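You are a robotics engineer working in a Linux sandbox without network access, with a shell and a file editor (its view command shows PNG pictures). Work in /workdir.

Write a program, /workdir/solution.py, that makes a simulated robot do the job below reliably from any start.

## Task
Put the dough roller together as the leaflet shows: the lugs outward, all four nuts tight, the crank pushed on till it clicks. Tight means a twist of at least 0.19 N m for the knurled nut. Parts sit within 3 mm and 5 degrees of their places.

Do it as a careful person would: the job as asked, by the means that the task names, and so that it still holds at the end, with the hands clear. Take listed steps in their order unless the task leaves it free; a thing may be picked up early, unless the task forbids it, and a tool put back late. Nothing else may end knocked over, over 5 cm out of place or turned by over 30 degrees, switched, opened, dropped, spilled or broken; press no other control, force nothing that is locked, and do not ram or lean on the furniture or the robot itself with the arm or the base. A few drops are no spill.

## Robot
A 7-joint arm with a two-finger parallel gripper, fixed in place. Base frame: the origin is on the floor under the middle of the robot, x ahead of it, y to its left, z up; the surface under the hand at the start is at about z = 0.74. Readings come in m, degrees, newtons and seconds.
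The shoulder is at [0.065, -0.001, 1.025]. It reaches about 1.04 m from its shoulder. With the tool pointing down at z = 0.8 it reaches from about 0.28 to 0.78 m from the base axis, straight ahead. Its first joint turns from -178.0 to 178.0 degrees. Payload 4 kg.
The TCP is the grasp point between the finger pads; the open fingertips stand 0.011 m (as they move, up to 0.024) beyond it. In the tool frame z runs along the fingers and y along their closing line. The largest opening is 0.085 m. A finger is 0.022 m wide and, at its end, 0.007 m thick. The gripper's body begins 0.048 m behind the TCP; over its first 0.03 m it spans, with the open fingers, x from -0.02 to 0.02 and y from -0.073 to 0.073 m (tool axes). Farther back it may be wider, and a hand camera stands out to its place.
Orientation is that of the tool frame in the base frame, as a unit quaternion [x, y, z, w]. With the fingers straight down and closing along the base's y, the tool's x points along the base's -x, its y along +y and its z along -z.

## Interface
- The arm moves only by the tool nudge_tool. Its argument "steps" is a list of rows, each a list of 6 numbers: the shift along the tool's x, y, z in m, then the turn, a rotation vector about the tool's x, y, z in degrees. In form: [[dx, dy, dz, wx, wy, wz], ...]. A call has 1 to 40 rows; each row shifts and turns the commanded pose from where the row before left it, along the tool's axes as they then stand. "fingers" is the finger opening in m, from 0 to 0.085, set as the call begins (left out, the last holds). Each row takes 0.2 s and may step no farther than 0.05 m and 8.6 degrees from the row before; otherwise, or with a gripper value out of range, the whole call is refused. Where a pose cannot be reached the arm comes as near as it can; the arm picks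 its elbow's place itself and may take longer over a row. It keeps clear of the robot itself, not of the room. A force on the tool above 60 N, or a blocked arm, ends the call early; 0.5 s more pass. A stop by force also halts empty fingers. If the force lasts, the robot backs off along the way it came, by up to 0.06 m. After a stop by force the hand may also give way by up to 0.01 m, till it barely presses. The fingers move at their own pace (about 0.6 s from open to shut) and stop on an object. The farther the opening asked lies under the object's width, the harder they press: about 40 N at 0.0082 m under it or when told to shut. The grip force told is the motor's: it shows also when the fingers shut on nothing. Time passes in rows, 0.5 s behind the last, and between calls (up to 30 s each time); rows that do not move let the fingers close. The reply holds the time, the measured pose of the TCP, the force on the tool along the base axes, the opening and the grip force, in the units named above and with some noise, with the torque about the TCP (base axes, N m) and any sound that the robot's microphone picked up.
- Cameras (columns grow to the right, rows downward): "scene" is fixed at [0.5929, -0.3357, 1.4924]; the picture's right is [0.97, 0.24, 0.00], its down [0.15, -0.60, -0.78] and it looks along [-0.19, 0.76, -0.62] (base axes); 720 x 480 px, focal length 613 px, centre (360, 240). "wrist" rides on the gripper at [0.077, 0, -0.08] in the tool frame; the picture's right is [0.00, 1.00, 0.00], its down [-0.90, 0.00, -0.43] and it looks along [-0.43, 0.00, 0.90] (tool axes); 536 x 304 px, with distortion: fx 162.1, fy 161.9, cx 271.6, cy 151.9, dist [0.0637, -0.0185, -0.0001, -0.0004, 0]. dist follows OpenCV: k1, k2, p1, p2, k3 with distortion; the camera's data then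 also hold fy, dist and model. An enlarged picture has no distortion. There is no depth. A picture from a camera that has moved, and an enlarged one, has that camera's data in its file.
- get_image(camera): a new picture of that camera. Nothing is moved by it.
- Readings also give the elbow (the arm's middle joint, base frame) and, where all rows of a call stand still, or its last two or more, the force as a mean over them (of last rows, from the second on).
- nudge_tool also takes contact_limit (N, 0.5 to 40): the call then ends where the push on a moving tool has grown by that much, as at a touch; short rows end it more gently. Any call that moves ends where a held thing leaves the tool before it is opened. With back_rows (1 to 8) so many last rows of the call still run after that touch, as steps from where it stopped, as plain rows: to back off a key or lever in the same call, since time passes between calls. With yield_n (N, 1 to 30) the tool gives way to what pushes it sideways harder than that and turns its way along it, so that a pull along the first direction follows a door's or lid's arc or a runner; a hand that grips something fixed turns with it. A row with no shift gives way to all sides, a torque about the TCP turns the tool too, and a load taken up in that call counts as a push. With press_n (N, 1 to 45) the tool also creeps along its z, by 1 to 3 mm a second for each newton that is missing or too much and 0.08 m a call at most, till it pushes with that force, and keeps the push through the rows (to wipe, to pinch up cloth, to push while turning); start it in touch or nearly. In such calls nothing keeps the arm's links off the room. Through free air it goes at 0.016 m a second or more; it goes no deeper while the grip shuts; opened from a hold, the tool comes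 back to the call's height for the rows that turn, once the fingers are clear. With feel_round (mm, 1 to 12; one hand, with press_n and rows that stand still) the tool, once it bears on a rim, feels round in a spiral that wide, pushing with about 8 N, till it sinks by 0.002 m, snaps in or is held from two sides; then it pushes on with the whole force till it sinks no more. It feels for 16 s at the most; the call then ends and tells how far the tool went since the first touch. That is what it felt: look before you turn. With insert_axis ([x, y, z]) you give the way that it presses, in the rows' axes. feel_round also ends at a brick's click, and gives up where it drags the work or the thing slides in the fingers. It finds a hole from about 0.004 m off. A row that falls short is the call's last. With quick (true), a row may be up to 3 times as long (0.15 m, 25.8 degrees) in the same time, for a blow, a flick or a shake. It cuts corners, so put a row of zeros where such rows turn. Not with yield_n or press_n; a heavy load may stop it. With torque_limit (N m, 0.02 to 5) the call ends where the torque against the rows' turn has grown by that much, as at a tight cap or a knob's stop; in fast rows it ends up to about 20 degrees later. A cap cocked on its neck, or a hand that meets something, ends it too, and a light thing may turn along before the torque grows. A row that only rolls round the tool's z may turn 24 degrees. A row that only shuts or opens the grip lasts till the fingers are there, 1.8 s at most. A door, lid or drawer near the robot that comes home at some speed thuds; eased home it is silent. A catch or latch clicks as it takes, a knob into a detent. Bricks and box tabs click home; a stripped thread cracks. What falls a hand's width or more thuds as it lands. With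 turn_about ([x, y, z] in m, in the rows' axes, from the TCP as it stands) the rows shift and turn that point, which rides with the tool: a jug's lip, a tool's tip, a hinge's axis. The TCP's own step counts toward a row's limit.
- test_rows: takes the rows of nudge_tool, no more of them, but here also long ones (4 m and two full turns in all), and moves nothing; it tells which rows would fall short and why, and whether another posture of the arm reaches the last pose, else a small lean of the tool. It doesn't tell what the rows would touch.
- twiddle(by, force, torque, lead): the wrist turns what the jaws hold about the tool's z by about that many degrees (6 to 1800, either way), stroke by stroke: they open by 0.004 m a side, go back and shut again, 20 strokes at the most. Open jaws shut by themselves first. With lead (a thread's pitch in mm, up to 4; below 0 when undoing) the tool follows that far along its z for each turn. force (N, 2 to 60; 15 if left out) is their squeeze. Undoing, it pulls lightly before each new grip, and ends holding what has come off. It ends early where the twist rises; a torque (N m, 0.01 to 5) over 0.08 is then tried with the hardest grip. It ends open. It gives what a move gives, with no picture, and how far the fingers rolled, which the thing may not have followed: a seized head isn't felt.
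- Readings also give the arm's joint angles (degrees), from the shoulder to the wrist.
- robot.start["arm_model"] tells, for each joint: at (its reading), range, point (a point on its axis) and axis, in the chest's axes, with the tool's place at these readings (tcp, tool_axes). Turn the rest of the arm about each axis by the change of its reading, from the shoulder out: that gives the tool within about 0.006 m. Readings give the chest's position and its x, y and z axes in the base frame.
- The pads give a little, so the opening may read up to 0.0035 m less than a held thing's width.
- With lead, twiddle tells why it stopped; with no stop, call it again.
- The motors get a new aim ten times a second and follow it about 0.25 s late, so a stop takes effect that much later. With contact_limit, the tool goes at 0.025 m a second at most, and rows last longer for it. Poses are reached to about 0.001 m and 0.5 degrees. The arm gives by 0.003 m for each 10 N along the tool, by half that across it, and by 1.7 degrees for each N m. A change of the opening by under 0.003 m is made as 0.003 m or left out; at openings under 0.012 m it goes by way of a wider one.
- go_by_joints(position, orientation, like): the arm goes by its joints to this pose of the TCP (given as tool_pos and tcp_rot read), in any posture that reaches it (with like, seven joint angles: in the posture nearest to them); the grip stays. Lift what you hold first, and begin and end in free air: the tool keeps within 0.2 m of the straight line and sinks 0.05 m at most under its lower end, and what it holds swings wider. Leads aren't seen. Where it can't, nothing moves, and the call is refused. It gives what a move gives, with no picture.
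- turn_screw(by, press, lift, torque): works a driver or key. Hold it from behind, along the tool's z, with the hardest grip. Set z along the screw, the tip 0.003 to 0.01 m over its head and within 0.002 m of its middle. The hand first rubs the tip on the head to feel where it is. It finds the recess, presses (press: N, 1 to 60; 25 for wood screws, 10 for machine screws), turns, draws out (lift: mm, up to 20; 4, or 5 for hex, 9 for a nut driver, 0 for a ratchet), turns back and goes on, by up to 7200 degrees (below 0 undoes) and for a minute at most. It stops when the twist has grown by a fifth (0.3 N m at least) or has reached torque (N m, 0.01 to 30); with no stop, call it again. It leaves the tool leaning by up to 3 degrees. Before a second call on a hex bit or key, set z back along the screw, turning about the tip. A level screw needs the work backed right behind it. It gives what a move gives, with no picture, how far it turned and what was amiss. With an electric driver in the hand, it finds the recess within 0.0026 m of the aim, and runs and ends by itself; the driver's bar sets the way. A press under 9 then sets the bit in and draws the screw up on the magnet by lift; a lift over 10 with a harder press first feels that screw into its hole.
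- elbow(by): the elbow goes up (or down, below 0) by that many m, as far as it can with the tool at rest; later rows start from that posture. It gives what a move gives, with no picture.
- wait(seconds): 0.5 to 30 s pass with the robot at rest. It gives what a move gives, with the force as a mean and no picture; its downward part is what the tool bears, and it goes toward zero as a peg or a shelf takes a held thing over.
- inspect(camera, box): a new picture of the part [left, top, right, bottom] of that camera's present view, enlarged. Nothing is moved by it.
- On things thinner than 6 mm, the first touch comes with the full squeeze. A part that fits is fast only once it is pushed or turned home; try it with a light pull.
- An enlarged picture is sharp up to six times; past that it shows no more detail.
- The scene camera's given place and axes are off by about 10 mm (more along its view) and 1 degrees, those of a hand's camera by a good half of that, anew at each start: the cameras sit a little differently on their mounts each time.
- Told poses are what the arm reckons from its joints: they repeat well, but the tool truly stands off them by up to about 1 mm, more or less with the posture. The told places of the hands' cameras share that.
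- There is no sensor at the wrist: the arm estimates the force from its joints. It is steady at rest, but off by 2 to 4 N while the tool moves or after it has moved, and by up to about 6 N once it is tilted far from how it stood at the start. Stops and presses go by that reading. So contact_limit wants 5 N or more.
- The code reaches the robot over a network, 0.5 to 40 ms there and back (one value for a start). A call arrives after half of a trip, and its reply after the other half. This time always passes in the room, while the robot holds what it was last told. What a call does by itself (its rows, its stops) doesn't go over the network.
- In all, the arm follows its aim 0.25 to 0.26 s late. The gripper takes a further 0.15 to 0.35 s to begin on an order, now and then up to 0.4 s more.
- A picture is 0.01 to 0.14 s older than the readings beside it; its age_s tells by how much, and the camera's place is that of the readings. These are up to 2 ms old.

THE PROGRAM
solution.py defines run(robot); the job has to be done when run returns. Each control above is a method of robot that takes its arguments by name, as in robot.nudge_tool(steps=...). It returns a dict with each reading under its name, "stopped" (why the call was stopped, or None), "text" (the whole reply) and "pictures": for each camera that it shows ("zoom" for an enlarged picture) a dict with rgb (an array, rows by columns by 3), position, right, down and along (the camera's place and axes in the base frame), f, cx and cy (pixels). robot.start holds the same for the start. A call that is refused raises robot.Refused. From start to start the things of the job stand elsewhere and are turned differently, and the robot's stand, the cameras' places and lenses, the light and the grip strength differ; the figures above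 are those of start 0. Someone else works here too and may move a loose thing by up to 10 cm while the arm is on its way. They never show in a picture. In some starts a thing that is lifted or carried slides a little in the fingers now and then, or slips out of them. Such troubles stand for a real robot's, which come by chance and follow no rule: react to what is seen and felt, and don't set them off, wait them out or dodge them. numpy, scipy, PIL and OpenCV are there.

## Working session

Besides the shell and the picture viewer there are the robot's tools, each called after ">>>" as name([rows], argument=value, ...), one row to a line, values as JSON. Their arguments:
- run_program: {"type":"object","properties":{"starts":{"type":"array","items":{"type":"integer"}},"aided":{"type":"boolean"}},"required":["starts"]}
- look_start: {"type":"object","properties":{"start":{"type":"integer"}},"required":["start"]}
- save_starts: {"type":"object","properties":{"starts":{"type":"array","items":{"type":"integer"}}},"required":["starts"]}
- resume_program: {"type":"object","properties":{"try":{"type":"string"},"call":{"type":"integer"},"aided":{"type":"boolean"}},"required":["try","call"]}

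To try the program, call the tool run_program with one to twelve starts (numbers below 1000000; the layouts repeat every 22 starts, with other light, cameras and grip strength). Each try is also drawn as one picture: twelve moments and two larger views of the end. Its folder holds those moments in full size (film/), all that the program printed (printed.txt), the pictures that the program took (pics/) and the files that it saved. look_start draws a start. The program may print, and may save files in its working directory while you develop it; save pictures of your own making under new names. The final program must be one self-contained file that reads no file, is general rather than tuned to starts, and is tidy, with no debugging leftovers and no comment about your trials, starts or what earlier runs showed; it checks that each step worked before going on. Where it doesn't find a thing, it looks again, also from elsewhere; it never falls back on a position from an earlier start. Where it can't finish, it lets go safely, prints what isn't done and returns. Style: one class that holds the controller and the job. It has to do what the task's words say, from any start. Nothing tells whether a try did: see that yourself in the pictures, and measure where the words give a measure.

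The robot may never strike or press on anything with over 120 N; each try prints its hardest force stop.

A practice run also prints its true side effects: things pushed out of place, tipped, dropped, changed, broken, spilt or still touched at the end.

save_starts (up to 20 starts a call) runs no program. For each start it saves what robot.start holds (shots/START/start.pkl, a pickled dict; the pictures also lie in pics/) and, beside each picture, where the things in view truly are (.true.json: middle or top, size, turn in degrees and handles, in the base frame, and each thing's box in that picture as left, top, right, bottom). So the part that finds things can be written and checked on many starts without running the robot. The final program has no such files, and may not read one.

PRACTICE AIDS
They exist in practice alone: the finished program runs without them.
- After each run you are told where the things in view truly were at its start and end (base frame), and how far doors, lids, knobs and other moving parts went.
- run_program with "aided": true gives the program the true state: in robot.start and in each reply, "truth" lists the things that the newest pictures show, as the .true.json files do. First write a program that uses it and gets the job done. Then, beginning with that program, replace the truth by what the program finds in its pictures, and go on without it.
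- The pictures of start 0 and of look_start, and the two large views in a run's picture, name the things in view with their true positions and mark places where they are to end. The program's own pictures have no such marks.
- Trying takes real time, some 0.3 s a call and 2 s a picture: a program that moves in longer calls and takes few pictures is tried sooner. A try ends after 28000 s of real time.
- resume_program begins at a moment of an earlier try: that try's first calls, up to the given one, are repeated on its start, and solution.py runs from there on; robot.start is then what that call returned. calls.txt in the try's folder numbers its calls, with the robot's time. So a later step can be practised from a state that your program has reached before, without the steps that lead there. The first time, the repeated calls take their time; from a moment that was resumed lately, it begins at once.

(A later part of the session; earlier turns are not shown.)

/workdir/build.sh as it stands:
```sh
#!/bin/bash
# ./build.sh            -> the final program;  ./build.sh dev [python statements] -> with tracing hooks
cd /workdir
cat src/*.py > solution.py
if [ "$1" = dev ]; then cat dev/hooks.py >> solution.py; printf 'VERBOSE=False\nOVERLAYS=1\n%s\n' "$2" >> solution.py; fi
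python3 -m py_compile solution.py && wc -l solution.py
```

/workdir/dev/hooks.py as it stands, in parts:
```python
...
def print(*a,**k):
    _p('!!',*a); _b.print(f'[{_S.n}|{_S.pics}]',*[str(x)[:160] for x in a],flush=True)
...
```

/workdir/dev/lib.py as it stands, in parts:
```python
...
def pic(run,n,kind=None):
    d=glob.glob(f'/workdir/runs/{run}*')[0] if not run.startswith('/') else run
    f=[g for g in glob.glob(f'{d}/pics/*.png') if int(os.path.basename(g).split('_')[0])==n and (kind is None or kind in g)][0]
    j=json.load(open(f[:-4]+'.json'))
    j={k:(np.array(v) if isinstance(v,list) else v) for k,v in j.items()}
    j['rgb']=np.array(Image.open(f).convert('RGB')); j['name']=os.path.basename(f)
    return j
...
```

```bash
cd /workdir && ./build.sh && cp solution.py dev/old/solution_025.py && awk 'length>120' solution.py | wc -l && python3 -m pyflakes solution.py 2>&1 | head; df -h /workdir | tail -1; du -sh runs
```

```text
1917 solution.py
0
python3.13: No module named pyflakes
/dev/vda        252G  1.9G   80G   3% /
422M	runs
```

>>> run_program(starts=[2002,2003,2004,2005,2006,2007])

```text
start 2002: the program ran to its end; ended at 2260 s after 978 calls; force stops 0; side effects: roller nut2 on the floor; picture: runs/025_start2002/film.png
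truly, at the start (base frame, m): brass bush middle [0.563, 0.406, 0.75], turned 95.0 degrees; brass bush middle [0.557, 0.205, 0.75], turned 8.0 degrees; spacer block middle [0.369, 0.274, 0.763], turned -120.0 degrees; spacer block middle [0.744, 0.236, 0.763], turned -78.0 degrees; pressure block middle [0.545, 0.551, 0.75], turned -15.0 degrees; pressure block middle [0.622, 0.45, 0.75], turned 163.0 degrees; driving roller middle [0.141, 0.631, 0.774], turned -135.0 degrees; idle roller middle [0.192, 0.708, 0.774], turned -135.0 degrees; bearing bridge middle [0.035, 0.529, 0.746], turned -127.0 degrees; bearing bridge middle [0.26, 0.752, 0.746], turned -173.0 degrees; knurled nut middle [0.232, 0.379, 0.748], turned 83.0 degrees; knurled nut middle [0.149, 0.52, 0.748], turned 146.0 degrees; knurled nut middle [0.316, 0.332, 0.748], turned 157.0 degrees; knurled nut middle [0.208, 0.481, 0.748], turned 118.0 degrees; crank middle [0.693, 0.392, 0.752], turned 45.0 degrees
truly, at the end (base frame, m): brass bush middle [0.457, 0.377, 0.82], turned -45.0 degrees; spacer block middle [0.307, 0.527, 0.853], turned 135.0 degrees; spacer block middle [0.457, 0.377, 0.853], turned -45.0 degrees; pressure block middle [0.307, 0.528, 0.886], turned 135.0 degrees; driving roller middle [0.395, 0.439, 0.829], turned 45.0 degrees; idle roller middle [0.382, 0.453, 0.875], turned -135.0 degrees; bearing bridge middle [0.451, 0.384, 0.902], turned 135.0 degrees; bearing bridge middle [0.314, 0.522, 0.902], turned 135.0 degrees; knurled nut middle [0.43, 0.363, 0.916], turned 118.0 degrees; knurled nut middle [0.293, 0.501, 0.916], turned -169.0 degrees; knurled nut middle [0.334, 0.542, 0.916], turned 168.0 degrees; crank middle [0.693, 0.392, 0.752], turned 45.0 degrees
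idle roller: the idle roller did not go in
nut: the nut has left the fingers
Not finished: no nut was found that could be taken. Still to fit: 1 x nut, 1 x crank

start 2003: the program ran to its end; ended at 1969 s after 534 calls; force stops 0; side effects: none; picture: runs/025_start2003/film.png
truly, at the start (base frame, m): brass bush middle [0.455, 0.082, 0.75], turned -92.0 degrees; brass bush middle [0.503, -0.009, 0.75], turned -85.0 degrees; spacer block middle [0.212, 0.321, 0.763], turned 63.0 degrees; spacer block middle [0.612, 0.14, 0.763], turned -67.0 degrees; pressure block middle [0.339, 0.245, 0.75], turned 141.0 degrees; pressure block middle [0.577, 0.274, 0.75], turned 71.0 degrees; driving roller middle [0.065, 0.55, 0.774], turned -138.0 degrees; idle roller middle [0.119, 0.625, 0.774], turned -138.0 degrees; bearing bridge middle [0.288, 0.593, 0.746], turned -53.0 degrees; bearing bridge middle [0.242, 0.219, 0.746], turned 77.0 degrees; knurled nut middle [0.151, 0.395, 0.748], turned -84.0 degrees; knurled nut middle [0.513, 0.476, 0.748], turned 34.0 degrees; knurled nut middle [0.504, 0.394, 0.748], turned -63.0 degrees; knurled nut middle [0.542, 0.187, 0.748], turned -155.0 degrees; crank middle [0.674, 0.336, 0.752], turned 22.0 degrees
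truly, at the end (base frame, m): brass bush middle [0.422, 0.342, 0.82], turned -45.0 degrees; spacer block middle [0.421, 0.342, 0.853], turned -45.0 degrees; pressure block middle [0.422, 0.342, 0.886], turned -45.0 degrees; driving roller middle [0.359, 0.405, 0.829], turned -135.0 degrees; idle roller middle [0.347, 0.417, 0.875], turned -135.0 degrees; bearing bridge middle [0.416, 0.349, 0.902], turned -45.0 degrees; bearing bridge middle [0.277, 0.485, 0.902], turned -45.0 degrees; knurled nut middle [0.299, 0.506, 0.916], turned -36.0 degrees; knurled nut middle [0.395, 0.328, 0.916], turned 140.0 degrees; knurled nut middle [0.436, 0.369, 0.916], turned 27.0 degrees; knurled nut middle [0.257, 0.465, 0.916], turned -52.0 degrees; crank middle [0.474, 0.298, 0.797], turned 45.0 degrees
The dough roller is put together.

start 2004: the program ran to its end; ended at 1973 s after 671 calls; force stops 0; side effects: none; picture: runs/025_start2004/film.png
truly, at the start (base frame, m): brass bush middle [0.674, -0.06, 0.75], turned 159.0 degrees; brass bush middle [0.309, -0.001, 0.75], turned 79.0 degrees; spacer block middle [0.404, -0.119, 0.763], turned 178.0 degrees; spacer block middle [0.821, -0.118, 0.763], turned -106.0 degrees; pressure block middle [0.487, -0.306, 0.75], turned -26.0 degrees; pressure block middle [0.372, -0.229, 0.75], turned -109.0 degrees; driving roller middle [0.453, 0.366, 0.774], turned 165.0 degrees; idle roller middle [0.545, 0.36, 0.774], turned 165.0 degrees; bearing bridge middle [0.548, 0.18, 0.746], turned -128.0 degrees; bearing bridge middle [0.34, 0.062, 0.746], turned -82.0 degrees; knurled nut middle [0.358, 0.121, 0.748], turned 7.0 degrees; knurled nut middle [0.319, 0.352, 0.748], turned 37.0 degrees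; knurled nut middle [0.267, -0.173, 0.748], turned 169.0 degrees; knurled nut middle [0.323, 0.193, 0.748], turned 87.0 degrees; crank middle [0.524, -0.148, 0.752], turned 26.0 degrees; roller cradle middle [0.5, 0.372, 0.758], turned -105.0 degrees
truly, at the end (base frame, m): brass bush middle [0.49, -0.056, 0.82], turned -90.0 degrees; spacer block middle [0.49, -0.056, 0.853], turned -90.0 degrees; pressure block middle [0.49, -0.056, 0.886], turned -90.0 degrees; pressure block middle [0.49, 0.156, 0.886], turned 90.0 degrees; driving roller middle [0.49, 0.033, 0.829], turned 180.0 degrees; idle roller middle [0.49, 0.05, 0.875], turned 180.0 degrees; bearing bridge middle [0.489, -0.047, 0.902], turned -90.0 degrees; bearing bridge middle [0.49, 0.147, 0.902], turned -90.0 degrees; knurled nut middle [0.461, -0.047, 0.916], turned 10.0 degrees; knurled nut middle [0.519, 0.147, 0.916], turned 51.0 degrees; knurled nut middle [0.519, -0.047, 0.916], turned -118.0 degrees; knurled nut middle [0.461, 0.147, 0.916], turned 130.0 degrees; crank middle [0.493, -0.124, 0.797], turned 0.0 degrees
bush: the bush has left the fingers
bush: the bush has left the fingers
bush: the bush has left the fingers
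The dough roller is put together.

start 2005: the program ran to its end; ended at 1895 s after 515 calls; force stops 0; side effects: none; picture: runs/025_start2005/film.png
truly, at the start (base frame, m): brass bush middle [0.422, 0.318, 0.75], turned 38.0 degrees; brass bush middle [0.418, 0.141, 0.75], turned -135.0 degrees; spacer block middle [0.292, 0.304, 0.763], turned 100.0 degrees; spacer block middle [0.491, 0.121, 0.763], turned 23.0 degrees; pressure block middle [0.473, 0.55, 0.75], turned -86.0 degrees; pressure block middle [0.555, 0.443, 0.75], turned 70.0 degrees; driving roller middle [0.052, 0.652, 0.774], turned -129.0 degrees; idle roller middle [0.094, 0.734, 0.774], turned -129.0 degrees; bearing bridge middle [-0.053, 0.563, 0.746], turned -73.0 degrees; bearing bridge middle [0.278, 0.64, 0.746], turned 112.0 degrees; knurled nut middle [0.081, 0.384, 0.748], turned -124.0 degrees; knurled nut middle [0.283, 0.215, 0.748], turned -49.0 degrees; knurled nut middle [0.427, 0.243, 0.748], turned 85.0 degrees; knurled nut middle [0.369, 0.258, 0.748], turned -99.0 degrees; crank middle [0.565, 0.313, 0.752], turned 33.0 degrees
truly, at the end (base frame, m): brass bush middle [0.386, 0.377, 0.82], turned -45.0 degrees; spacer block middle [0.386, 0.377, 0.853], turned -45.0 degrees; pressure block middle [0.386, 0.377, 0.886], turned -46.0 degrees; pressure block middle [0.236, 0.528, 0.886], turned 135.0 degrees; driving roller middle [0.324, 0.44, 0.829], turned -135.0 degrees; idle roller middle [0.311, 0.453, 0.875], turned -135.0 degrees; bearing bridge middle [0.381, 0.384, 0.902], turned -45.0 degrees; bearing bridge middle [0.243, 0.522, 0.902], turned 135.0 degrees; knurled nut middle [0.263, 0.542, 0.916], turned -95.0 degrees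; knurled nut middle [0.4, 0.404, 0.916], turned 10.0 degrees; knurled nut middle [0.222, 0.501, 0.916], turned 173.0 degrees; knurled nut middle [0.359, 0.363, 0.916], turned -36.0 degrees; crank middle [0.437, 0.332, 0.797], turned 45.0 degrees
The dough roller is put together.

start 2006: the program ran to its end; ended at 1771 s after 512 calls; force stops 0; side effects: none; picture: runs/025_start2006/film.png
truly, at the start (base frame, m): brass bush middle [0.621, 0.091, 0.75], turned 142.0 degrees; brass bush middle [0.768, 0.23, 0.75], turned -87.0 degrees; spacer block middle [0.415, 0.128, 0.763], turned -116.0 degrees; spacer block middle [0.589, 0.494, 0.763], turned 109.0 degrees; pressure block middle [0.214, 0.308, 0.75], turned -32.0 degrees; pressure block middle [0.658, 0.232, 0.75], turned 58.0 degrees; driving roller middle [0.175, 0.662, 0.774], turned -126.0 degrees; idle roller middle [0.213, 0.746, 0.774], turned -126.0 degrees; bearing bridge middle [0.001, 0.656, 0.746], turned 57.0 degrees; bearing bridge middle [0.109, 0.481, 0.746], turned 40.0 degrees; knurled nut middle [0.328, 0.181, 0.748], turned 141.0 degrees; knurled nut middle [0.17, 0.488, 0.748], turned 114.0 degrees; knurled nut middle [0.365, 0.248, 0.748], turned 155.0 degrees; knurled nut middle [0.618, 0.307, 0.748], turned -68.0 degrees; crank middle [0.547, 0.386, 0.752], turned 44.0 degrees
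truly, at the end (base frame, m): brass bush middle [0.421, 0.343, 0.82], turned -45.0 degrees; spacer block middle [0.422, 0.342, 0.853], turned -45.0 degrees; pressure block middle [0.272, 0.493, 0.886], turned 135.0 degrees; pressure block middle [0.421, 0.342, 0.886], turned -45.0 degrees; driving roller middle [0.359, 0.405, 0.829], turned -135.0 degrees; idle roller middle [0.348, 0.417, 0.875], turned -135.0 degrees; bearing bridge middle [0.415, 0.349, 0.902], turned -45.0 degrees; bearing bridge middle [0.277, 0.486, 0.902], turned -45.0 degrees; knurled nut middle [0.436, 0.369, 0.916], turned -157.0 degrees; knurled nut middle [0.299, 0.506, 0.916], turned 162.0 degrees; knurled nut middle [0.257, 0.465, 0.916], turned -101.0 degrees; knurled nut middle [0.395, 0.328, 0.916], turned -4.0 degrees; crank middle [0.47, 0.294, 0.796], turned -137.0 degrees
The dough roller is put together.

start 2007: the program ran to its end; ended at 2017 s after 781 calls; force stops 0; side effects: none; picture: runs/025_start2007/film.png
truly, at the start (base frame, m): brass bush middle [0.416, 0.086, 0.75], turned -177.0 degrees; brass bush middle [0.545, -0.133, 0.75], turned -3.0 degrees; spacer block middle [0.726, -0.255, 0.763], turned 2.0 degrees; spacer block middle [0.482, -0.214, 0.763], turned -155.0 degrees; pressure block middle [0.663, -0.152, 0.75], turned -144.0 degrees; pressure block middle [0.459, 0.006, 0.75], turned 150.0 degrees; driving roller middle [0.584, 0.38, 0.774], turned 158.0 degrees; idle roller middle [0.675, 0.364, 0.774], turned 158.0 degrees; bearing bridge middle [0.598, 0.207, 0.746], turned 66.0 degrees; bearing bridge middle [0.406, 0.45, 0.746], turned -139.0 degrees; knurled nut middle [0.475, 0.399, 0.748], turned -83.0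 degrees; knurled nut middle [0.474, -0.074, 0.748], turned -52.0 degrees; knurled nut middle [0.409, 0.327, 0.748], turned -85.0 degrees; knurled nut middle [0.641, -0.25, 0.748], turned 109.0 degrees; crank middle [0.772, -0.087, 0.752], turned -24.0 degrees
truly, at the end (base frame, m): spacer block middle [0.59, -0.056, 0.853], turned -90.0 degrees; pressure block middle [0.59, -0.056, 0.886], turned -90.0 degrees; pressure block middle [0.59, 0.156, 0.886], turned 90.0 degrees; driving roller middle [0.59, 0.031, 0.829], turned 0.0 degrees; idle roller middle [0.59, 0.05, 0.875], turned -180.0 degrees; bearing bridge middle [0.591, -0.047, 0.902], turned 90.0 degrees; bearing bridge middle [0.591, 0.148, 0.902], turned 90.0 degrees; knurled nut middle [0.561, 0.147, 0.916], turned -68.0 degrees; knurled nut middle [0.619, 0.147, 0.916], turned -65.0 degrees; knurled nut middle [0.561, -0.047, 0.916], turned -175.0 degrees; crank middle [0.772, -0.087, 0.752], turned -24.0 degrees
bush: the bush did not go in
bush: the bush has left the fingers
spacer: the spacer did not go in
nut: the nut has left the fingers
Not finished: no nut was found that could be taken. Still to fit: 1 x nut, 1 x crank
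```

View /workdir/runs/025_start2007/film.png

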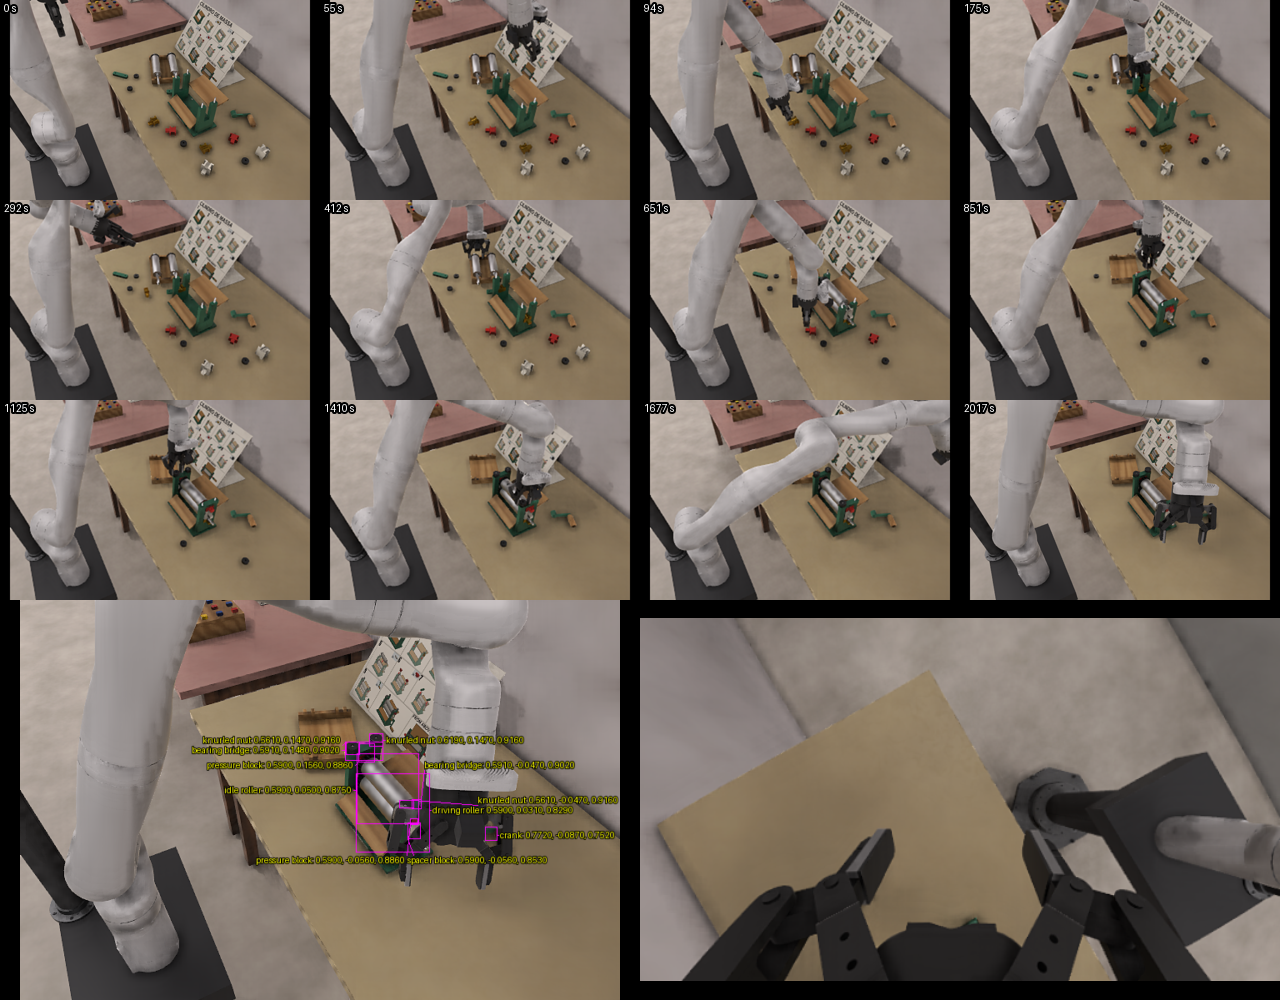

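View /workdir/runs/025_start2002/film.png

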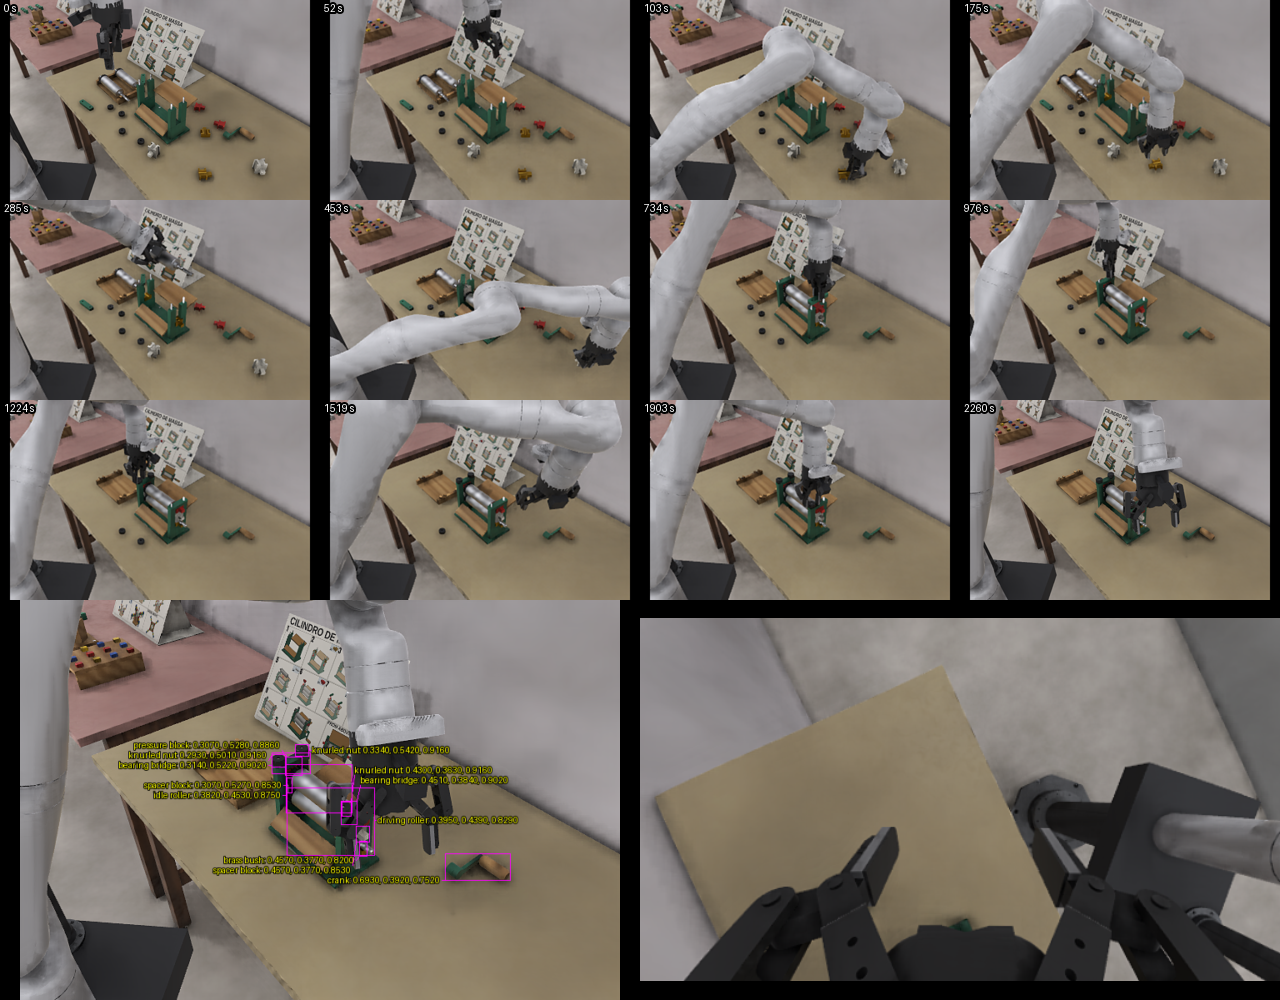

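```bash
cd /workdir; ls runs/025_start2007 runs/025_start2007/film; ls runs/025_start2007/pics | wc -l; head -5 runs/025_start2007/calls.txt; grep -n -i "left\|heard\|thud" runs/025_start2007/calls.txt | cut -c1-250 | head -20; cat dev/pics.py; cat dev/replay.py
```

```text
runs/025_start2007:
calls.txt
film
film.png
pics
printed.txt
solution.py

runs/025_start2007/film:
00_0s.png
01_55s.png
02_94s.png
03_175s.png
04_292s.png
05_412s.png
06_651s.png
07_851s.png
08_1125s.png
09_1410s.png
10_1677s.png
11_2017s.png
422
1 0.1 s get_image
2 6.8 s go_by_joints
3 7.6 s nudge_tool
4 7.6 s get_image
5 8.6 s nudge_tool
import sys; sys.path.insert(0,'/workdir/dev')
from lib import *
run=sys.argv[1]; ims=[]
for n in sys.argv[3:]:
    p=pic(run,int(n)); im=p['rgb'].copy(); cv2.putText(im,p['name'],(3,12),0,.4,(255,255,0),1); ims.append(im)
tile(ims,'/workdir/dev/m.png',int(sys.argv[2]))
"""A fake robot that hands out a run's saved pictures in order and moves perfectly."""
import sys,pickle,time; sys.path.insert(0,'/workdir/dev')
from lib import *
from scipy.spatial.transform import Rotation
G=load_src(); globals().update(G)
class Replay:
    class Refused(Exception): pass
    def __init__(s,run):
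        s.run=run; d=glob.glob(f'/workdir/runs/{run}*')[0]; n=int(d.split('start')[-1])
        s.start=pickle.load(open(f'/workdir/shots/{n}/start.pkl','rb'))
        s.nums=sorted({int(os.path.basename(f).split('_')[0]) for f in glob.glob(d+'/pics/*.png')}-{0}); s.k=0
        s.arm=measure_arm(s.start); s.tool=shift(*s.start['tool_pos']); s.tool[:3,:3]=Rotation.from_quat(s.start['tcp_rot']).as_matrix(); s.op=0.085
    def seek(s,n): s.k=s.nums.index(n)
    def rep(s):
        j=posture(s.arm,s.tool)
        return {'text':'','stopped':None,'tool_pos':s.tool[:3,3].tolist(),'tcp_rot':Rotation.from_matrix(s.tool[:3,:3]).as_quat().tolist(),'opening':s.op,'joint angles':list(j) if j is not None else [0]*7}
    def nudge_tool(s,steps,fingers=None,**k):
        for r in steps: s.tool=s.tool@twist(np.r_[r[:3],np.radians(r[3:])])
        if fingers is not None: s.op=fingers
        return s.rep()
    def go_by_joints(s,position,orientation,like):
        s.tool=shift(*position); s.tool[:3,:3]=Rotation.from_quat(orientation).as_matrix(); return s.rep()
    def nxt(s,kind):
        p=pic(s.run,s.nums[s.k]); s.k+=1; s.last=p['name']
        if kind not in p['name']: print('OUT OF STEP',p['name'],kind)
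        return {'pictures':{kind:p}}
    def get_image(s,camera): return s.nxt(camera)
    def inspect(s,camera,box): return s.nxt('zoom')
def inframe(job,pose):
    r=inverse(job.frame.pose)@pose
    return f'{np.round(r[:3,3]*1000).tolist()} yaw {heading(r[:3,0]):.0f} tilt {angle_between(r[:3,2],UP):.0f}'
def traced(job):
    rec=job.recognise
    def r(kinds,spot,views):
        before=list(job.loose); rec(kinds,spot,views)
        print(job.robot.last,'recognise',kinds,len(views),np.round(carry(inverse(job.frame.pose),spot)*1000),'+',[(p.kind,inframe(job,p.pose)) for p in job.loose if not any(p is q for q in before)],'-',[p.kind for p in before if not any(p is q for q in job.loose)],flush=True)
    job.recognise=r
    return job
def dump(job,f): pickle.dump(dict(fixed=[(t.kind,t.pose) for t in job.fixed],loose=[(t.kind,t.pose,t.askew) for t in job.loose],mount=job.mount,table=job.table,ground=job.ground,tc=job.table_colour),open(f,'wb'))
def restore(run,f):
    S=pickle.load(open(f,'rb')); job=DoughRollerJob(Replay(run)); job.fixed=[thing(*e) for e in S['fixed']]; job.loose=[thing(*e) for e in S['loose']]
    job.frame=job.fixed[0]; job.mount=S['mount']; job.table=S['table']; job.ground=S['ground']; job.table_colour=S['tc']; return job
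```

```bash
cd /workdir && ls runs/025_start2007/pics/*.png | xargs -n1 basename | tail -90 | tr '\n' ' '; echo; awk 'NR>=560 && NR<=660' runs/025_start2007/calls.txt | tr '\n' ';'; cat dev/lib.py | head -60
```

```text
484_zoom.png 487_zoom.png 508_zoom.png 512_wrist.png 515_zoom.png 521_zoom.png 524_zoom.png 542_zoom.png 547_wrist.png 548_zoom.png 551_zoom.png 557_zoom.png 560_zoom.png 581_zoom.png 585_wrist.png 586_zoom.png 589_zoom.png 600_wrist.png 604_wrist.png 608_wrist.png 612_wrist.png 616_wrist.png 617_zoom.png 623_wrist.png 624_zoom.png 629_wrist.png 633_wrist.png 637_wrist.png 638_zoom.png 643_wrist.png 647_wrist.png 648_zoom.png 653_wrist.png 654_zoom.png 657_wrist.png 658_zoom.png 661_wrist.png 662_zoom.png 667_wrist.png 671_wrist.png 672_zoom.png 677_wrist.png 678_zoom.png 683_wrist.png 684_zoom.png 690_wrist.png 694_wrist.png 698_wrist.png 702_wrist.png 703_zoom.png 708_wrist.png 709_zoom.png 714_wrist.png 715_zoom.png 720_wrist.png 724_wrist.png 728_wrist.png 729_zoom.png 734_wrist.png 735_zoom.png 741_wrist.png 742_zoom.png 747_wrist.png 748_zoom.png 753_wrist.png 754_zoom.png 759_wrist.png 760_zoom.png 765_wrist.png 766_zoom.png 771_wrist.png 775_wrist.png 779_wrist.png 783_wrist.png 787_wrist.png 791_wrist.png 795_wrist.png 799_wrist.png 803_wrist.png 808_wrist.png 812_wrist.png 816_wrist.png 817_zoom.png 822_wrist.png 823_zoom.png 828_wrist.png 829_zoom.png 834_wrist.png 838_wrist.png 842_wrist.png 
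560 1674.8 s nudge_tool;561 1677.3 s go_by_joints;562 1679.1 s nudge_tool;563 1679.1 s get_image;564 1679.2 s inspect;565 1680.6 s nudge_tool;566 1681.7 s nudge_tool;567 1686.8 s go_by_joints;568 1687.7 s nudge_tool;569 1687.8 s get_image;570 1688.8 s nudge_tool;571 1692.2 s go_by_joints;572 1693.2 s nudge_tool;573 1693.2 s get_image;574 1694.2 s nudge_tool;575 1696.8 s go_by_joints;576 1698.6 s nudge_tool;577 1698.6 s get_image;578 1698.7 s inspect;579 1699.9 s nudge_tool;580 1701.0 s nudge_tool;581 1703.5 s go_by_joints;582 1705.2 s nudge_tool;583 1705.2 s get_image;584 1706.4 s nudge_tool;585 1709.7 s go_by_joints;586 1711.3 s nudge_tool;587 1711.4 s get_image;588 1711.5 s inspect;589 1712.8 s nudge_tool;590 1713.8 s nudge_tool;591 1716.3 s go_by_joints;592 1717.1 s nudge_tool;593 1717.1 s get_image;594 1717.2 s inspect;595 1722.5 s go_by_joints;596 1723.2 s nudge_tool;597 1723.3 s get_image;598 1723.3 s inspect;599 1731.7 s go_by_joints;600 1734.2 s nudge_tool;601 1734.2 s get_image;602 1734.3 s inspect;603 1735.9 s nudge_tool;604 1737.0 s nudge_tool;605 1740.5 s go_by_joints;606 1741.5 s nudge_tool;607 1741.5 s get_image;608 1742.5 s nudge_tool;609 1746.1 s go_by_joints;610 1747.9 s nudge_tool;611 1747.9 s get_image;612 1748.0 s inspect;613 1749.4 s nudge_tool;614 1750.5 s nudge_tool;615 1754.8 s go_by_joints;616 1756.5 s nudge_tool;617 1756.5 s get_image;618 1756.6 s inspect;619 1758.0 s nudge_tool;620 1759.3 s nudge_tool;621 1762.0 s go_by_joints;622 1763.3 s nudge_tool;623 1763.3 s get_image;624 1763.4 s inspect;625 1766.7 s nudge_tool;626 1767.6 s nudge_tool;627 1773.1 s go_by_joints;628 1774.2 s nudge_tool;629 1774.2 s get_image;630 1775.2 s nudge_tool;631 1781.4 s go_by_joints;632 1782.5 s nudge_tool;633 1782.5 s get_image;634 1783.5 s nudge_tool;635 1786.7 s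 go_by_joints;636 1787.6 s nudge_tool;637 1787.7 s get_image;638 1788.7 s nudge_tool;639 1797.0 s go_by_joints;640 1799.3 s nudge_tool;641 1799.3 s get_image;642 1799.4 s inspect;643 1800.7 s nudge_tool;644 1801.8 s nudge_tool;645 1808.3 s go_by_joints;646 1810.1 s nudge_tool;647 1810.1 s get_image;648 1810.2 s inspect;649 1811.7 s nudge_tool;650 1812.7 s nudge_tool;651 1816.4 s go_by_joints;652 1817.7 s nudge_tool;653 1817.8 s get_image;654 1817.8 s inspect;655 1821.3 s nudge_tool;656 1822.2 s nudge_tool;657 1827.9 s go_by_joints;658 1828.8 s nudge_tool;659 1828.8 s get_image;660 1829.8 s nudge_tool;import glob,json,os,sys
import numpy as np, cv2
from PIL import Image
NS={}
def load_src(names=None):
    src=''.join(open(f).read() for f in sorted(glob.glob('/workdir/src/*.py')) if names is None or os.path.basename(f)[0] in names)
    open('/tmp/_sol.py','w').write(src)
    exec(compile(src,'/tmp/_sol.py','exec'),NS)
    return NS
def pic(run,n,kind=None):
    d=glob.glob(f'/workdir/runs/{run}*')[0] if not run.startswith('/') else run
    f=[g for g in glob.glob(f'{d}/pics/*.png') if int(os.path.basename(g).split('_')[0])==n and (kind is None or kind in g)][0]
    j=json.load(open(f[:-4]+'.json'))
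    j={k:(np.array(v) if isinstance(v,list) else v) for k,v in j.items()}
    j['rgb']=np.array(Image.open(f).convert('RGB')); j['name']=os.path.basename(f)
    return j
def tile(ims,out,cols=3):
    h=max(i.shape[0] for i in ims); w=max(i.shape[1] for i in ims)
    rows=(len(ims)+cols-1)//cols
    M=np.zeros((h*rows,w*cols,3),np.uint8)
    for k,i in enumerate(ims): M[(k//cols)*h:(k//cols)*h+i.shape[0],(k%cols)*w:(k%cols)*w+i.shape[1]]=i
    Image.fromarray(M).save(out)
def overlay(view,items,z=1,crop=None,label=None):
    im=cv2.resize(view.rgb,None,fx=z,fy=z,interpolation=cv2.INTER_CUBIC) if z!=1 else view.rgb.copy()
    for k,(sh,pose) in enumerate(items):
        e=NS['visible_edges'](sh,pose,view,1500)
        for p,o in zip(e.pixels,e.outline):
            q=(p+0.5)*z-0.5
            cv2.circle(im,(int(round(q[0]*16)),int(round(q[1]*16))),10,(255,0,255) if o else (0,255,255),-1,cv2.LINE_AA,4)
    if label: cv2.putText(im,label,(3,12),cv2.FONT_HERSHEY_SIMPLEX,0.4,(255,255,0),1)
    return im
def dimfit(build,dims,free,views,place,spread,x0,reaches,verbose=True):
    """joint fit of pose numbers and dimensions; build(dims)->shape"""
    from scipy.spatial import cKDTree
    g=NS; x=np.array(x0,float); dims=dict(dims); spread=np.array(spread,float)
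    for reach in reaches:
        sh=build(dims); D=[]
        key=lambda s:np.c_[s.points*1000,np.abs(s.tangents)*0.3,(s.left+s.right)*0.3]
        for k in free:
            s2=build({**dims,k:dims[k]+0.003})
            dd,i=cKDTree(key(s2)).query(key(sh)); d=(s2.points[i]-sh.points)/0.003; d[dd>0.02]=0; D.append(d)
        rows=[]
        for v in views:
            pose,v.pose=place(x,v); e=g['visible_edges'](sh,pose,v,800)
            if len(e.points)<6: continue
            px=int(np.clip(np.ceil(reach*np.median(e.scale)),2,45)); off,st=g['edge_peaks'](v,e,px)
            def ac(xx,P):
                po,ca=place(xx,v); return ((g['project'](v,g['carry'](g['inverse'](ca)@po,P))-e.pixels)*e.normals).sum(1)
            J=[ac(x+s,e.points)*1e3 for s in np.diag(spread*1e-3)]+[ac(x,e.points+d[e.index]*1e-3)*1e3*3 for d in D]
            rows.append((np.column_stack(J),off,st,px,e))
        n=len(x)+len(free); mv=np.zeros(n)
        for nar in (0.7,0.5,0.35,0.25):
            H=np.eye(n); b=-(np.r_[x/spread,np.zeros(len(free))]+mv); R=[]
            for J,off,st,px,e in rows:
                m=off-(J@mv)[:,None]; w=st**2/(st**2+36)/(1+(m/max(0.7,px*nar))**2)**2
                pk=np.arange(len(m)),(w*np.sqrt(st)).argmax(1); ww=w[pk]*np.where(e.outline,1,.5)
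                H+=J.T@(J*ww[:,None]); b+=J.T@(ww*m[pk]); R.append(np.median(np.abs(m[pk])))
            mv+=np.linalg.solve(H,b)
        x=x+mv[:len(x)]*spread
        for k,d in zip(free,mv[len(x):]): dims[k]+=3*d
```

```bash
cd /workdir && python3 dev/pics.py 025_start2007 3 600 604 608 612 616 617 623 624 629 633 637 638
```

```text
(no output)
```

View /workdir/dev/m.png

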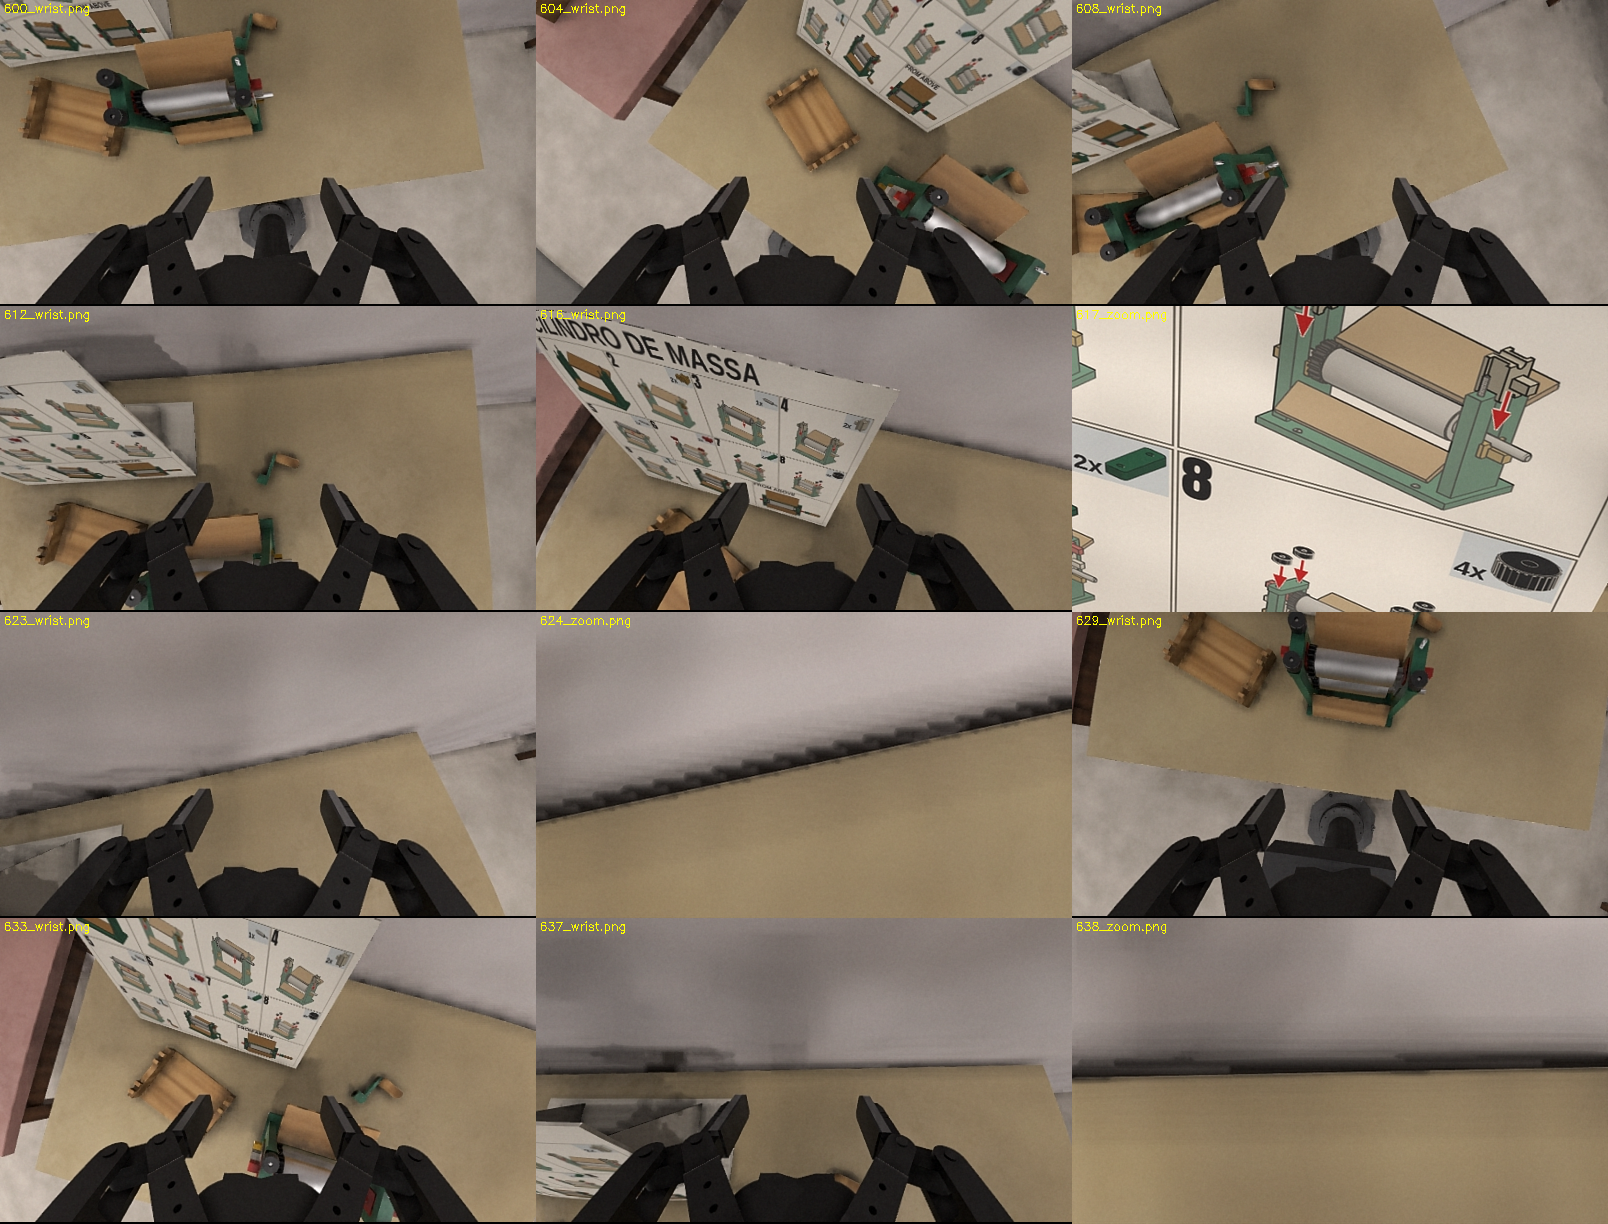

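```bash
cd /workdir && awk 'NR>=505 && NR<=545' runs/025_start2007/calls.txt | tr '\n' ';'; python3 - <<'E'
import sys; sys.path.insert(0,'dev')
from lib import *
for n in (585,586,589,600,604): 
    p=pic('025_start2007',n); print(n,p['position'],p['along'])
E
python3 dev/pics.py 025_start2007 3 589 690 694 698 720 724 771 775 779 783 787 791
```

```text
505 1351.5 s nudge_tool;506 1352.9 s nudge_tool;507 1353.9 s nudge_tool;508 1355.0 s nudge_tool;509 1377.4 s twiddle;510 1410.0 s twiddle;511 1442.6 s twiddle;512 1475.6 s twiddle;513 1476.3 s nudge_tool;514 1509.5 s twiddle;515 1559.4 s twiddle;516 1577.4 s twiddle;517 1591.1 s twiddle;518 1613.4 s twiddle;519 1614.5 s nudge_tool;520 1616.2 s nudge_tool;521 1617.0 s nudge_tool;522 1617.0 s inspect;523 1619.1 s nudge_tool;524 1627.6 s go_by_joints;525 1629.0 s nudge_tool;526 1629.0 s get_image;527 1629.1 s inspect;528 1631.0 s nudge_tool;529 1635.3 s nudge_tool;530 1635.4 s inspect;531 1636.2 s nudge_tool;532 1639.2 s nudge_tool;533 1640.3 s nudge_tool;534 1641.9 s nudge_tool;535 1645.6 s nudge_tool;536 1646.8 s nudge_tool;537 1647.5 s nudge_tool;538 1649.1 s nudge_tool;539 1651.5 s go_by_joints;540 1652.4 s nudge_tool;541 1652.5 s get_image;542 1653.5 s nudge_tool;543 1656.3 s go_by_joints;544 1657.2 s nudge_tool;545 1657.3 s get_image;585 [ 0.5411 -0.1127  1.1492] [-0.3721  0.2147 -0.903 ]
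586 [ 0.5411 -0.1127  1.1492] [-0.3721  0.2147 -0.903 ]
589 [ 0.5414 -0.1128  0.9045] [-0.3732  0.215  -0.9024]
600 [ 0.475  -0.0735  1.1595] [ 7.0e-04 -3.6e-03 -1.0e+00]
604 [0.5611 0.3488 1.1598] [ 0.004   0.0011 -1.    ]
```

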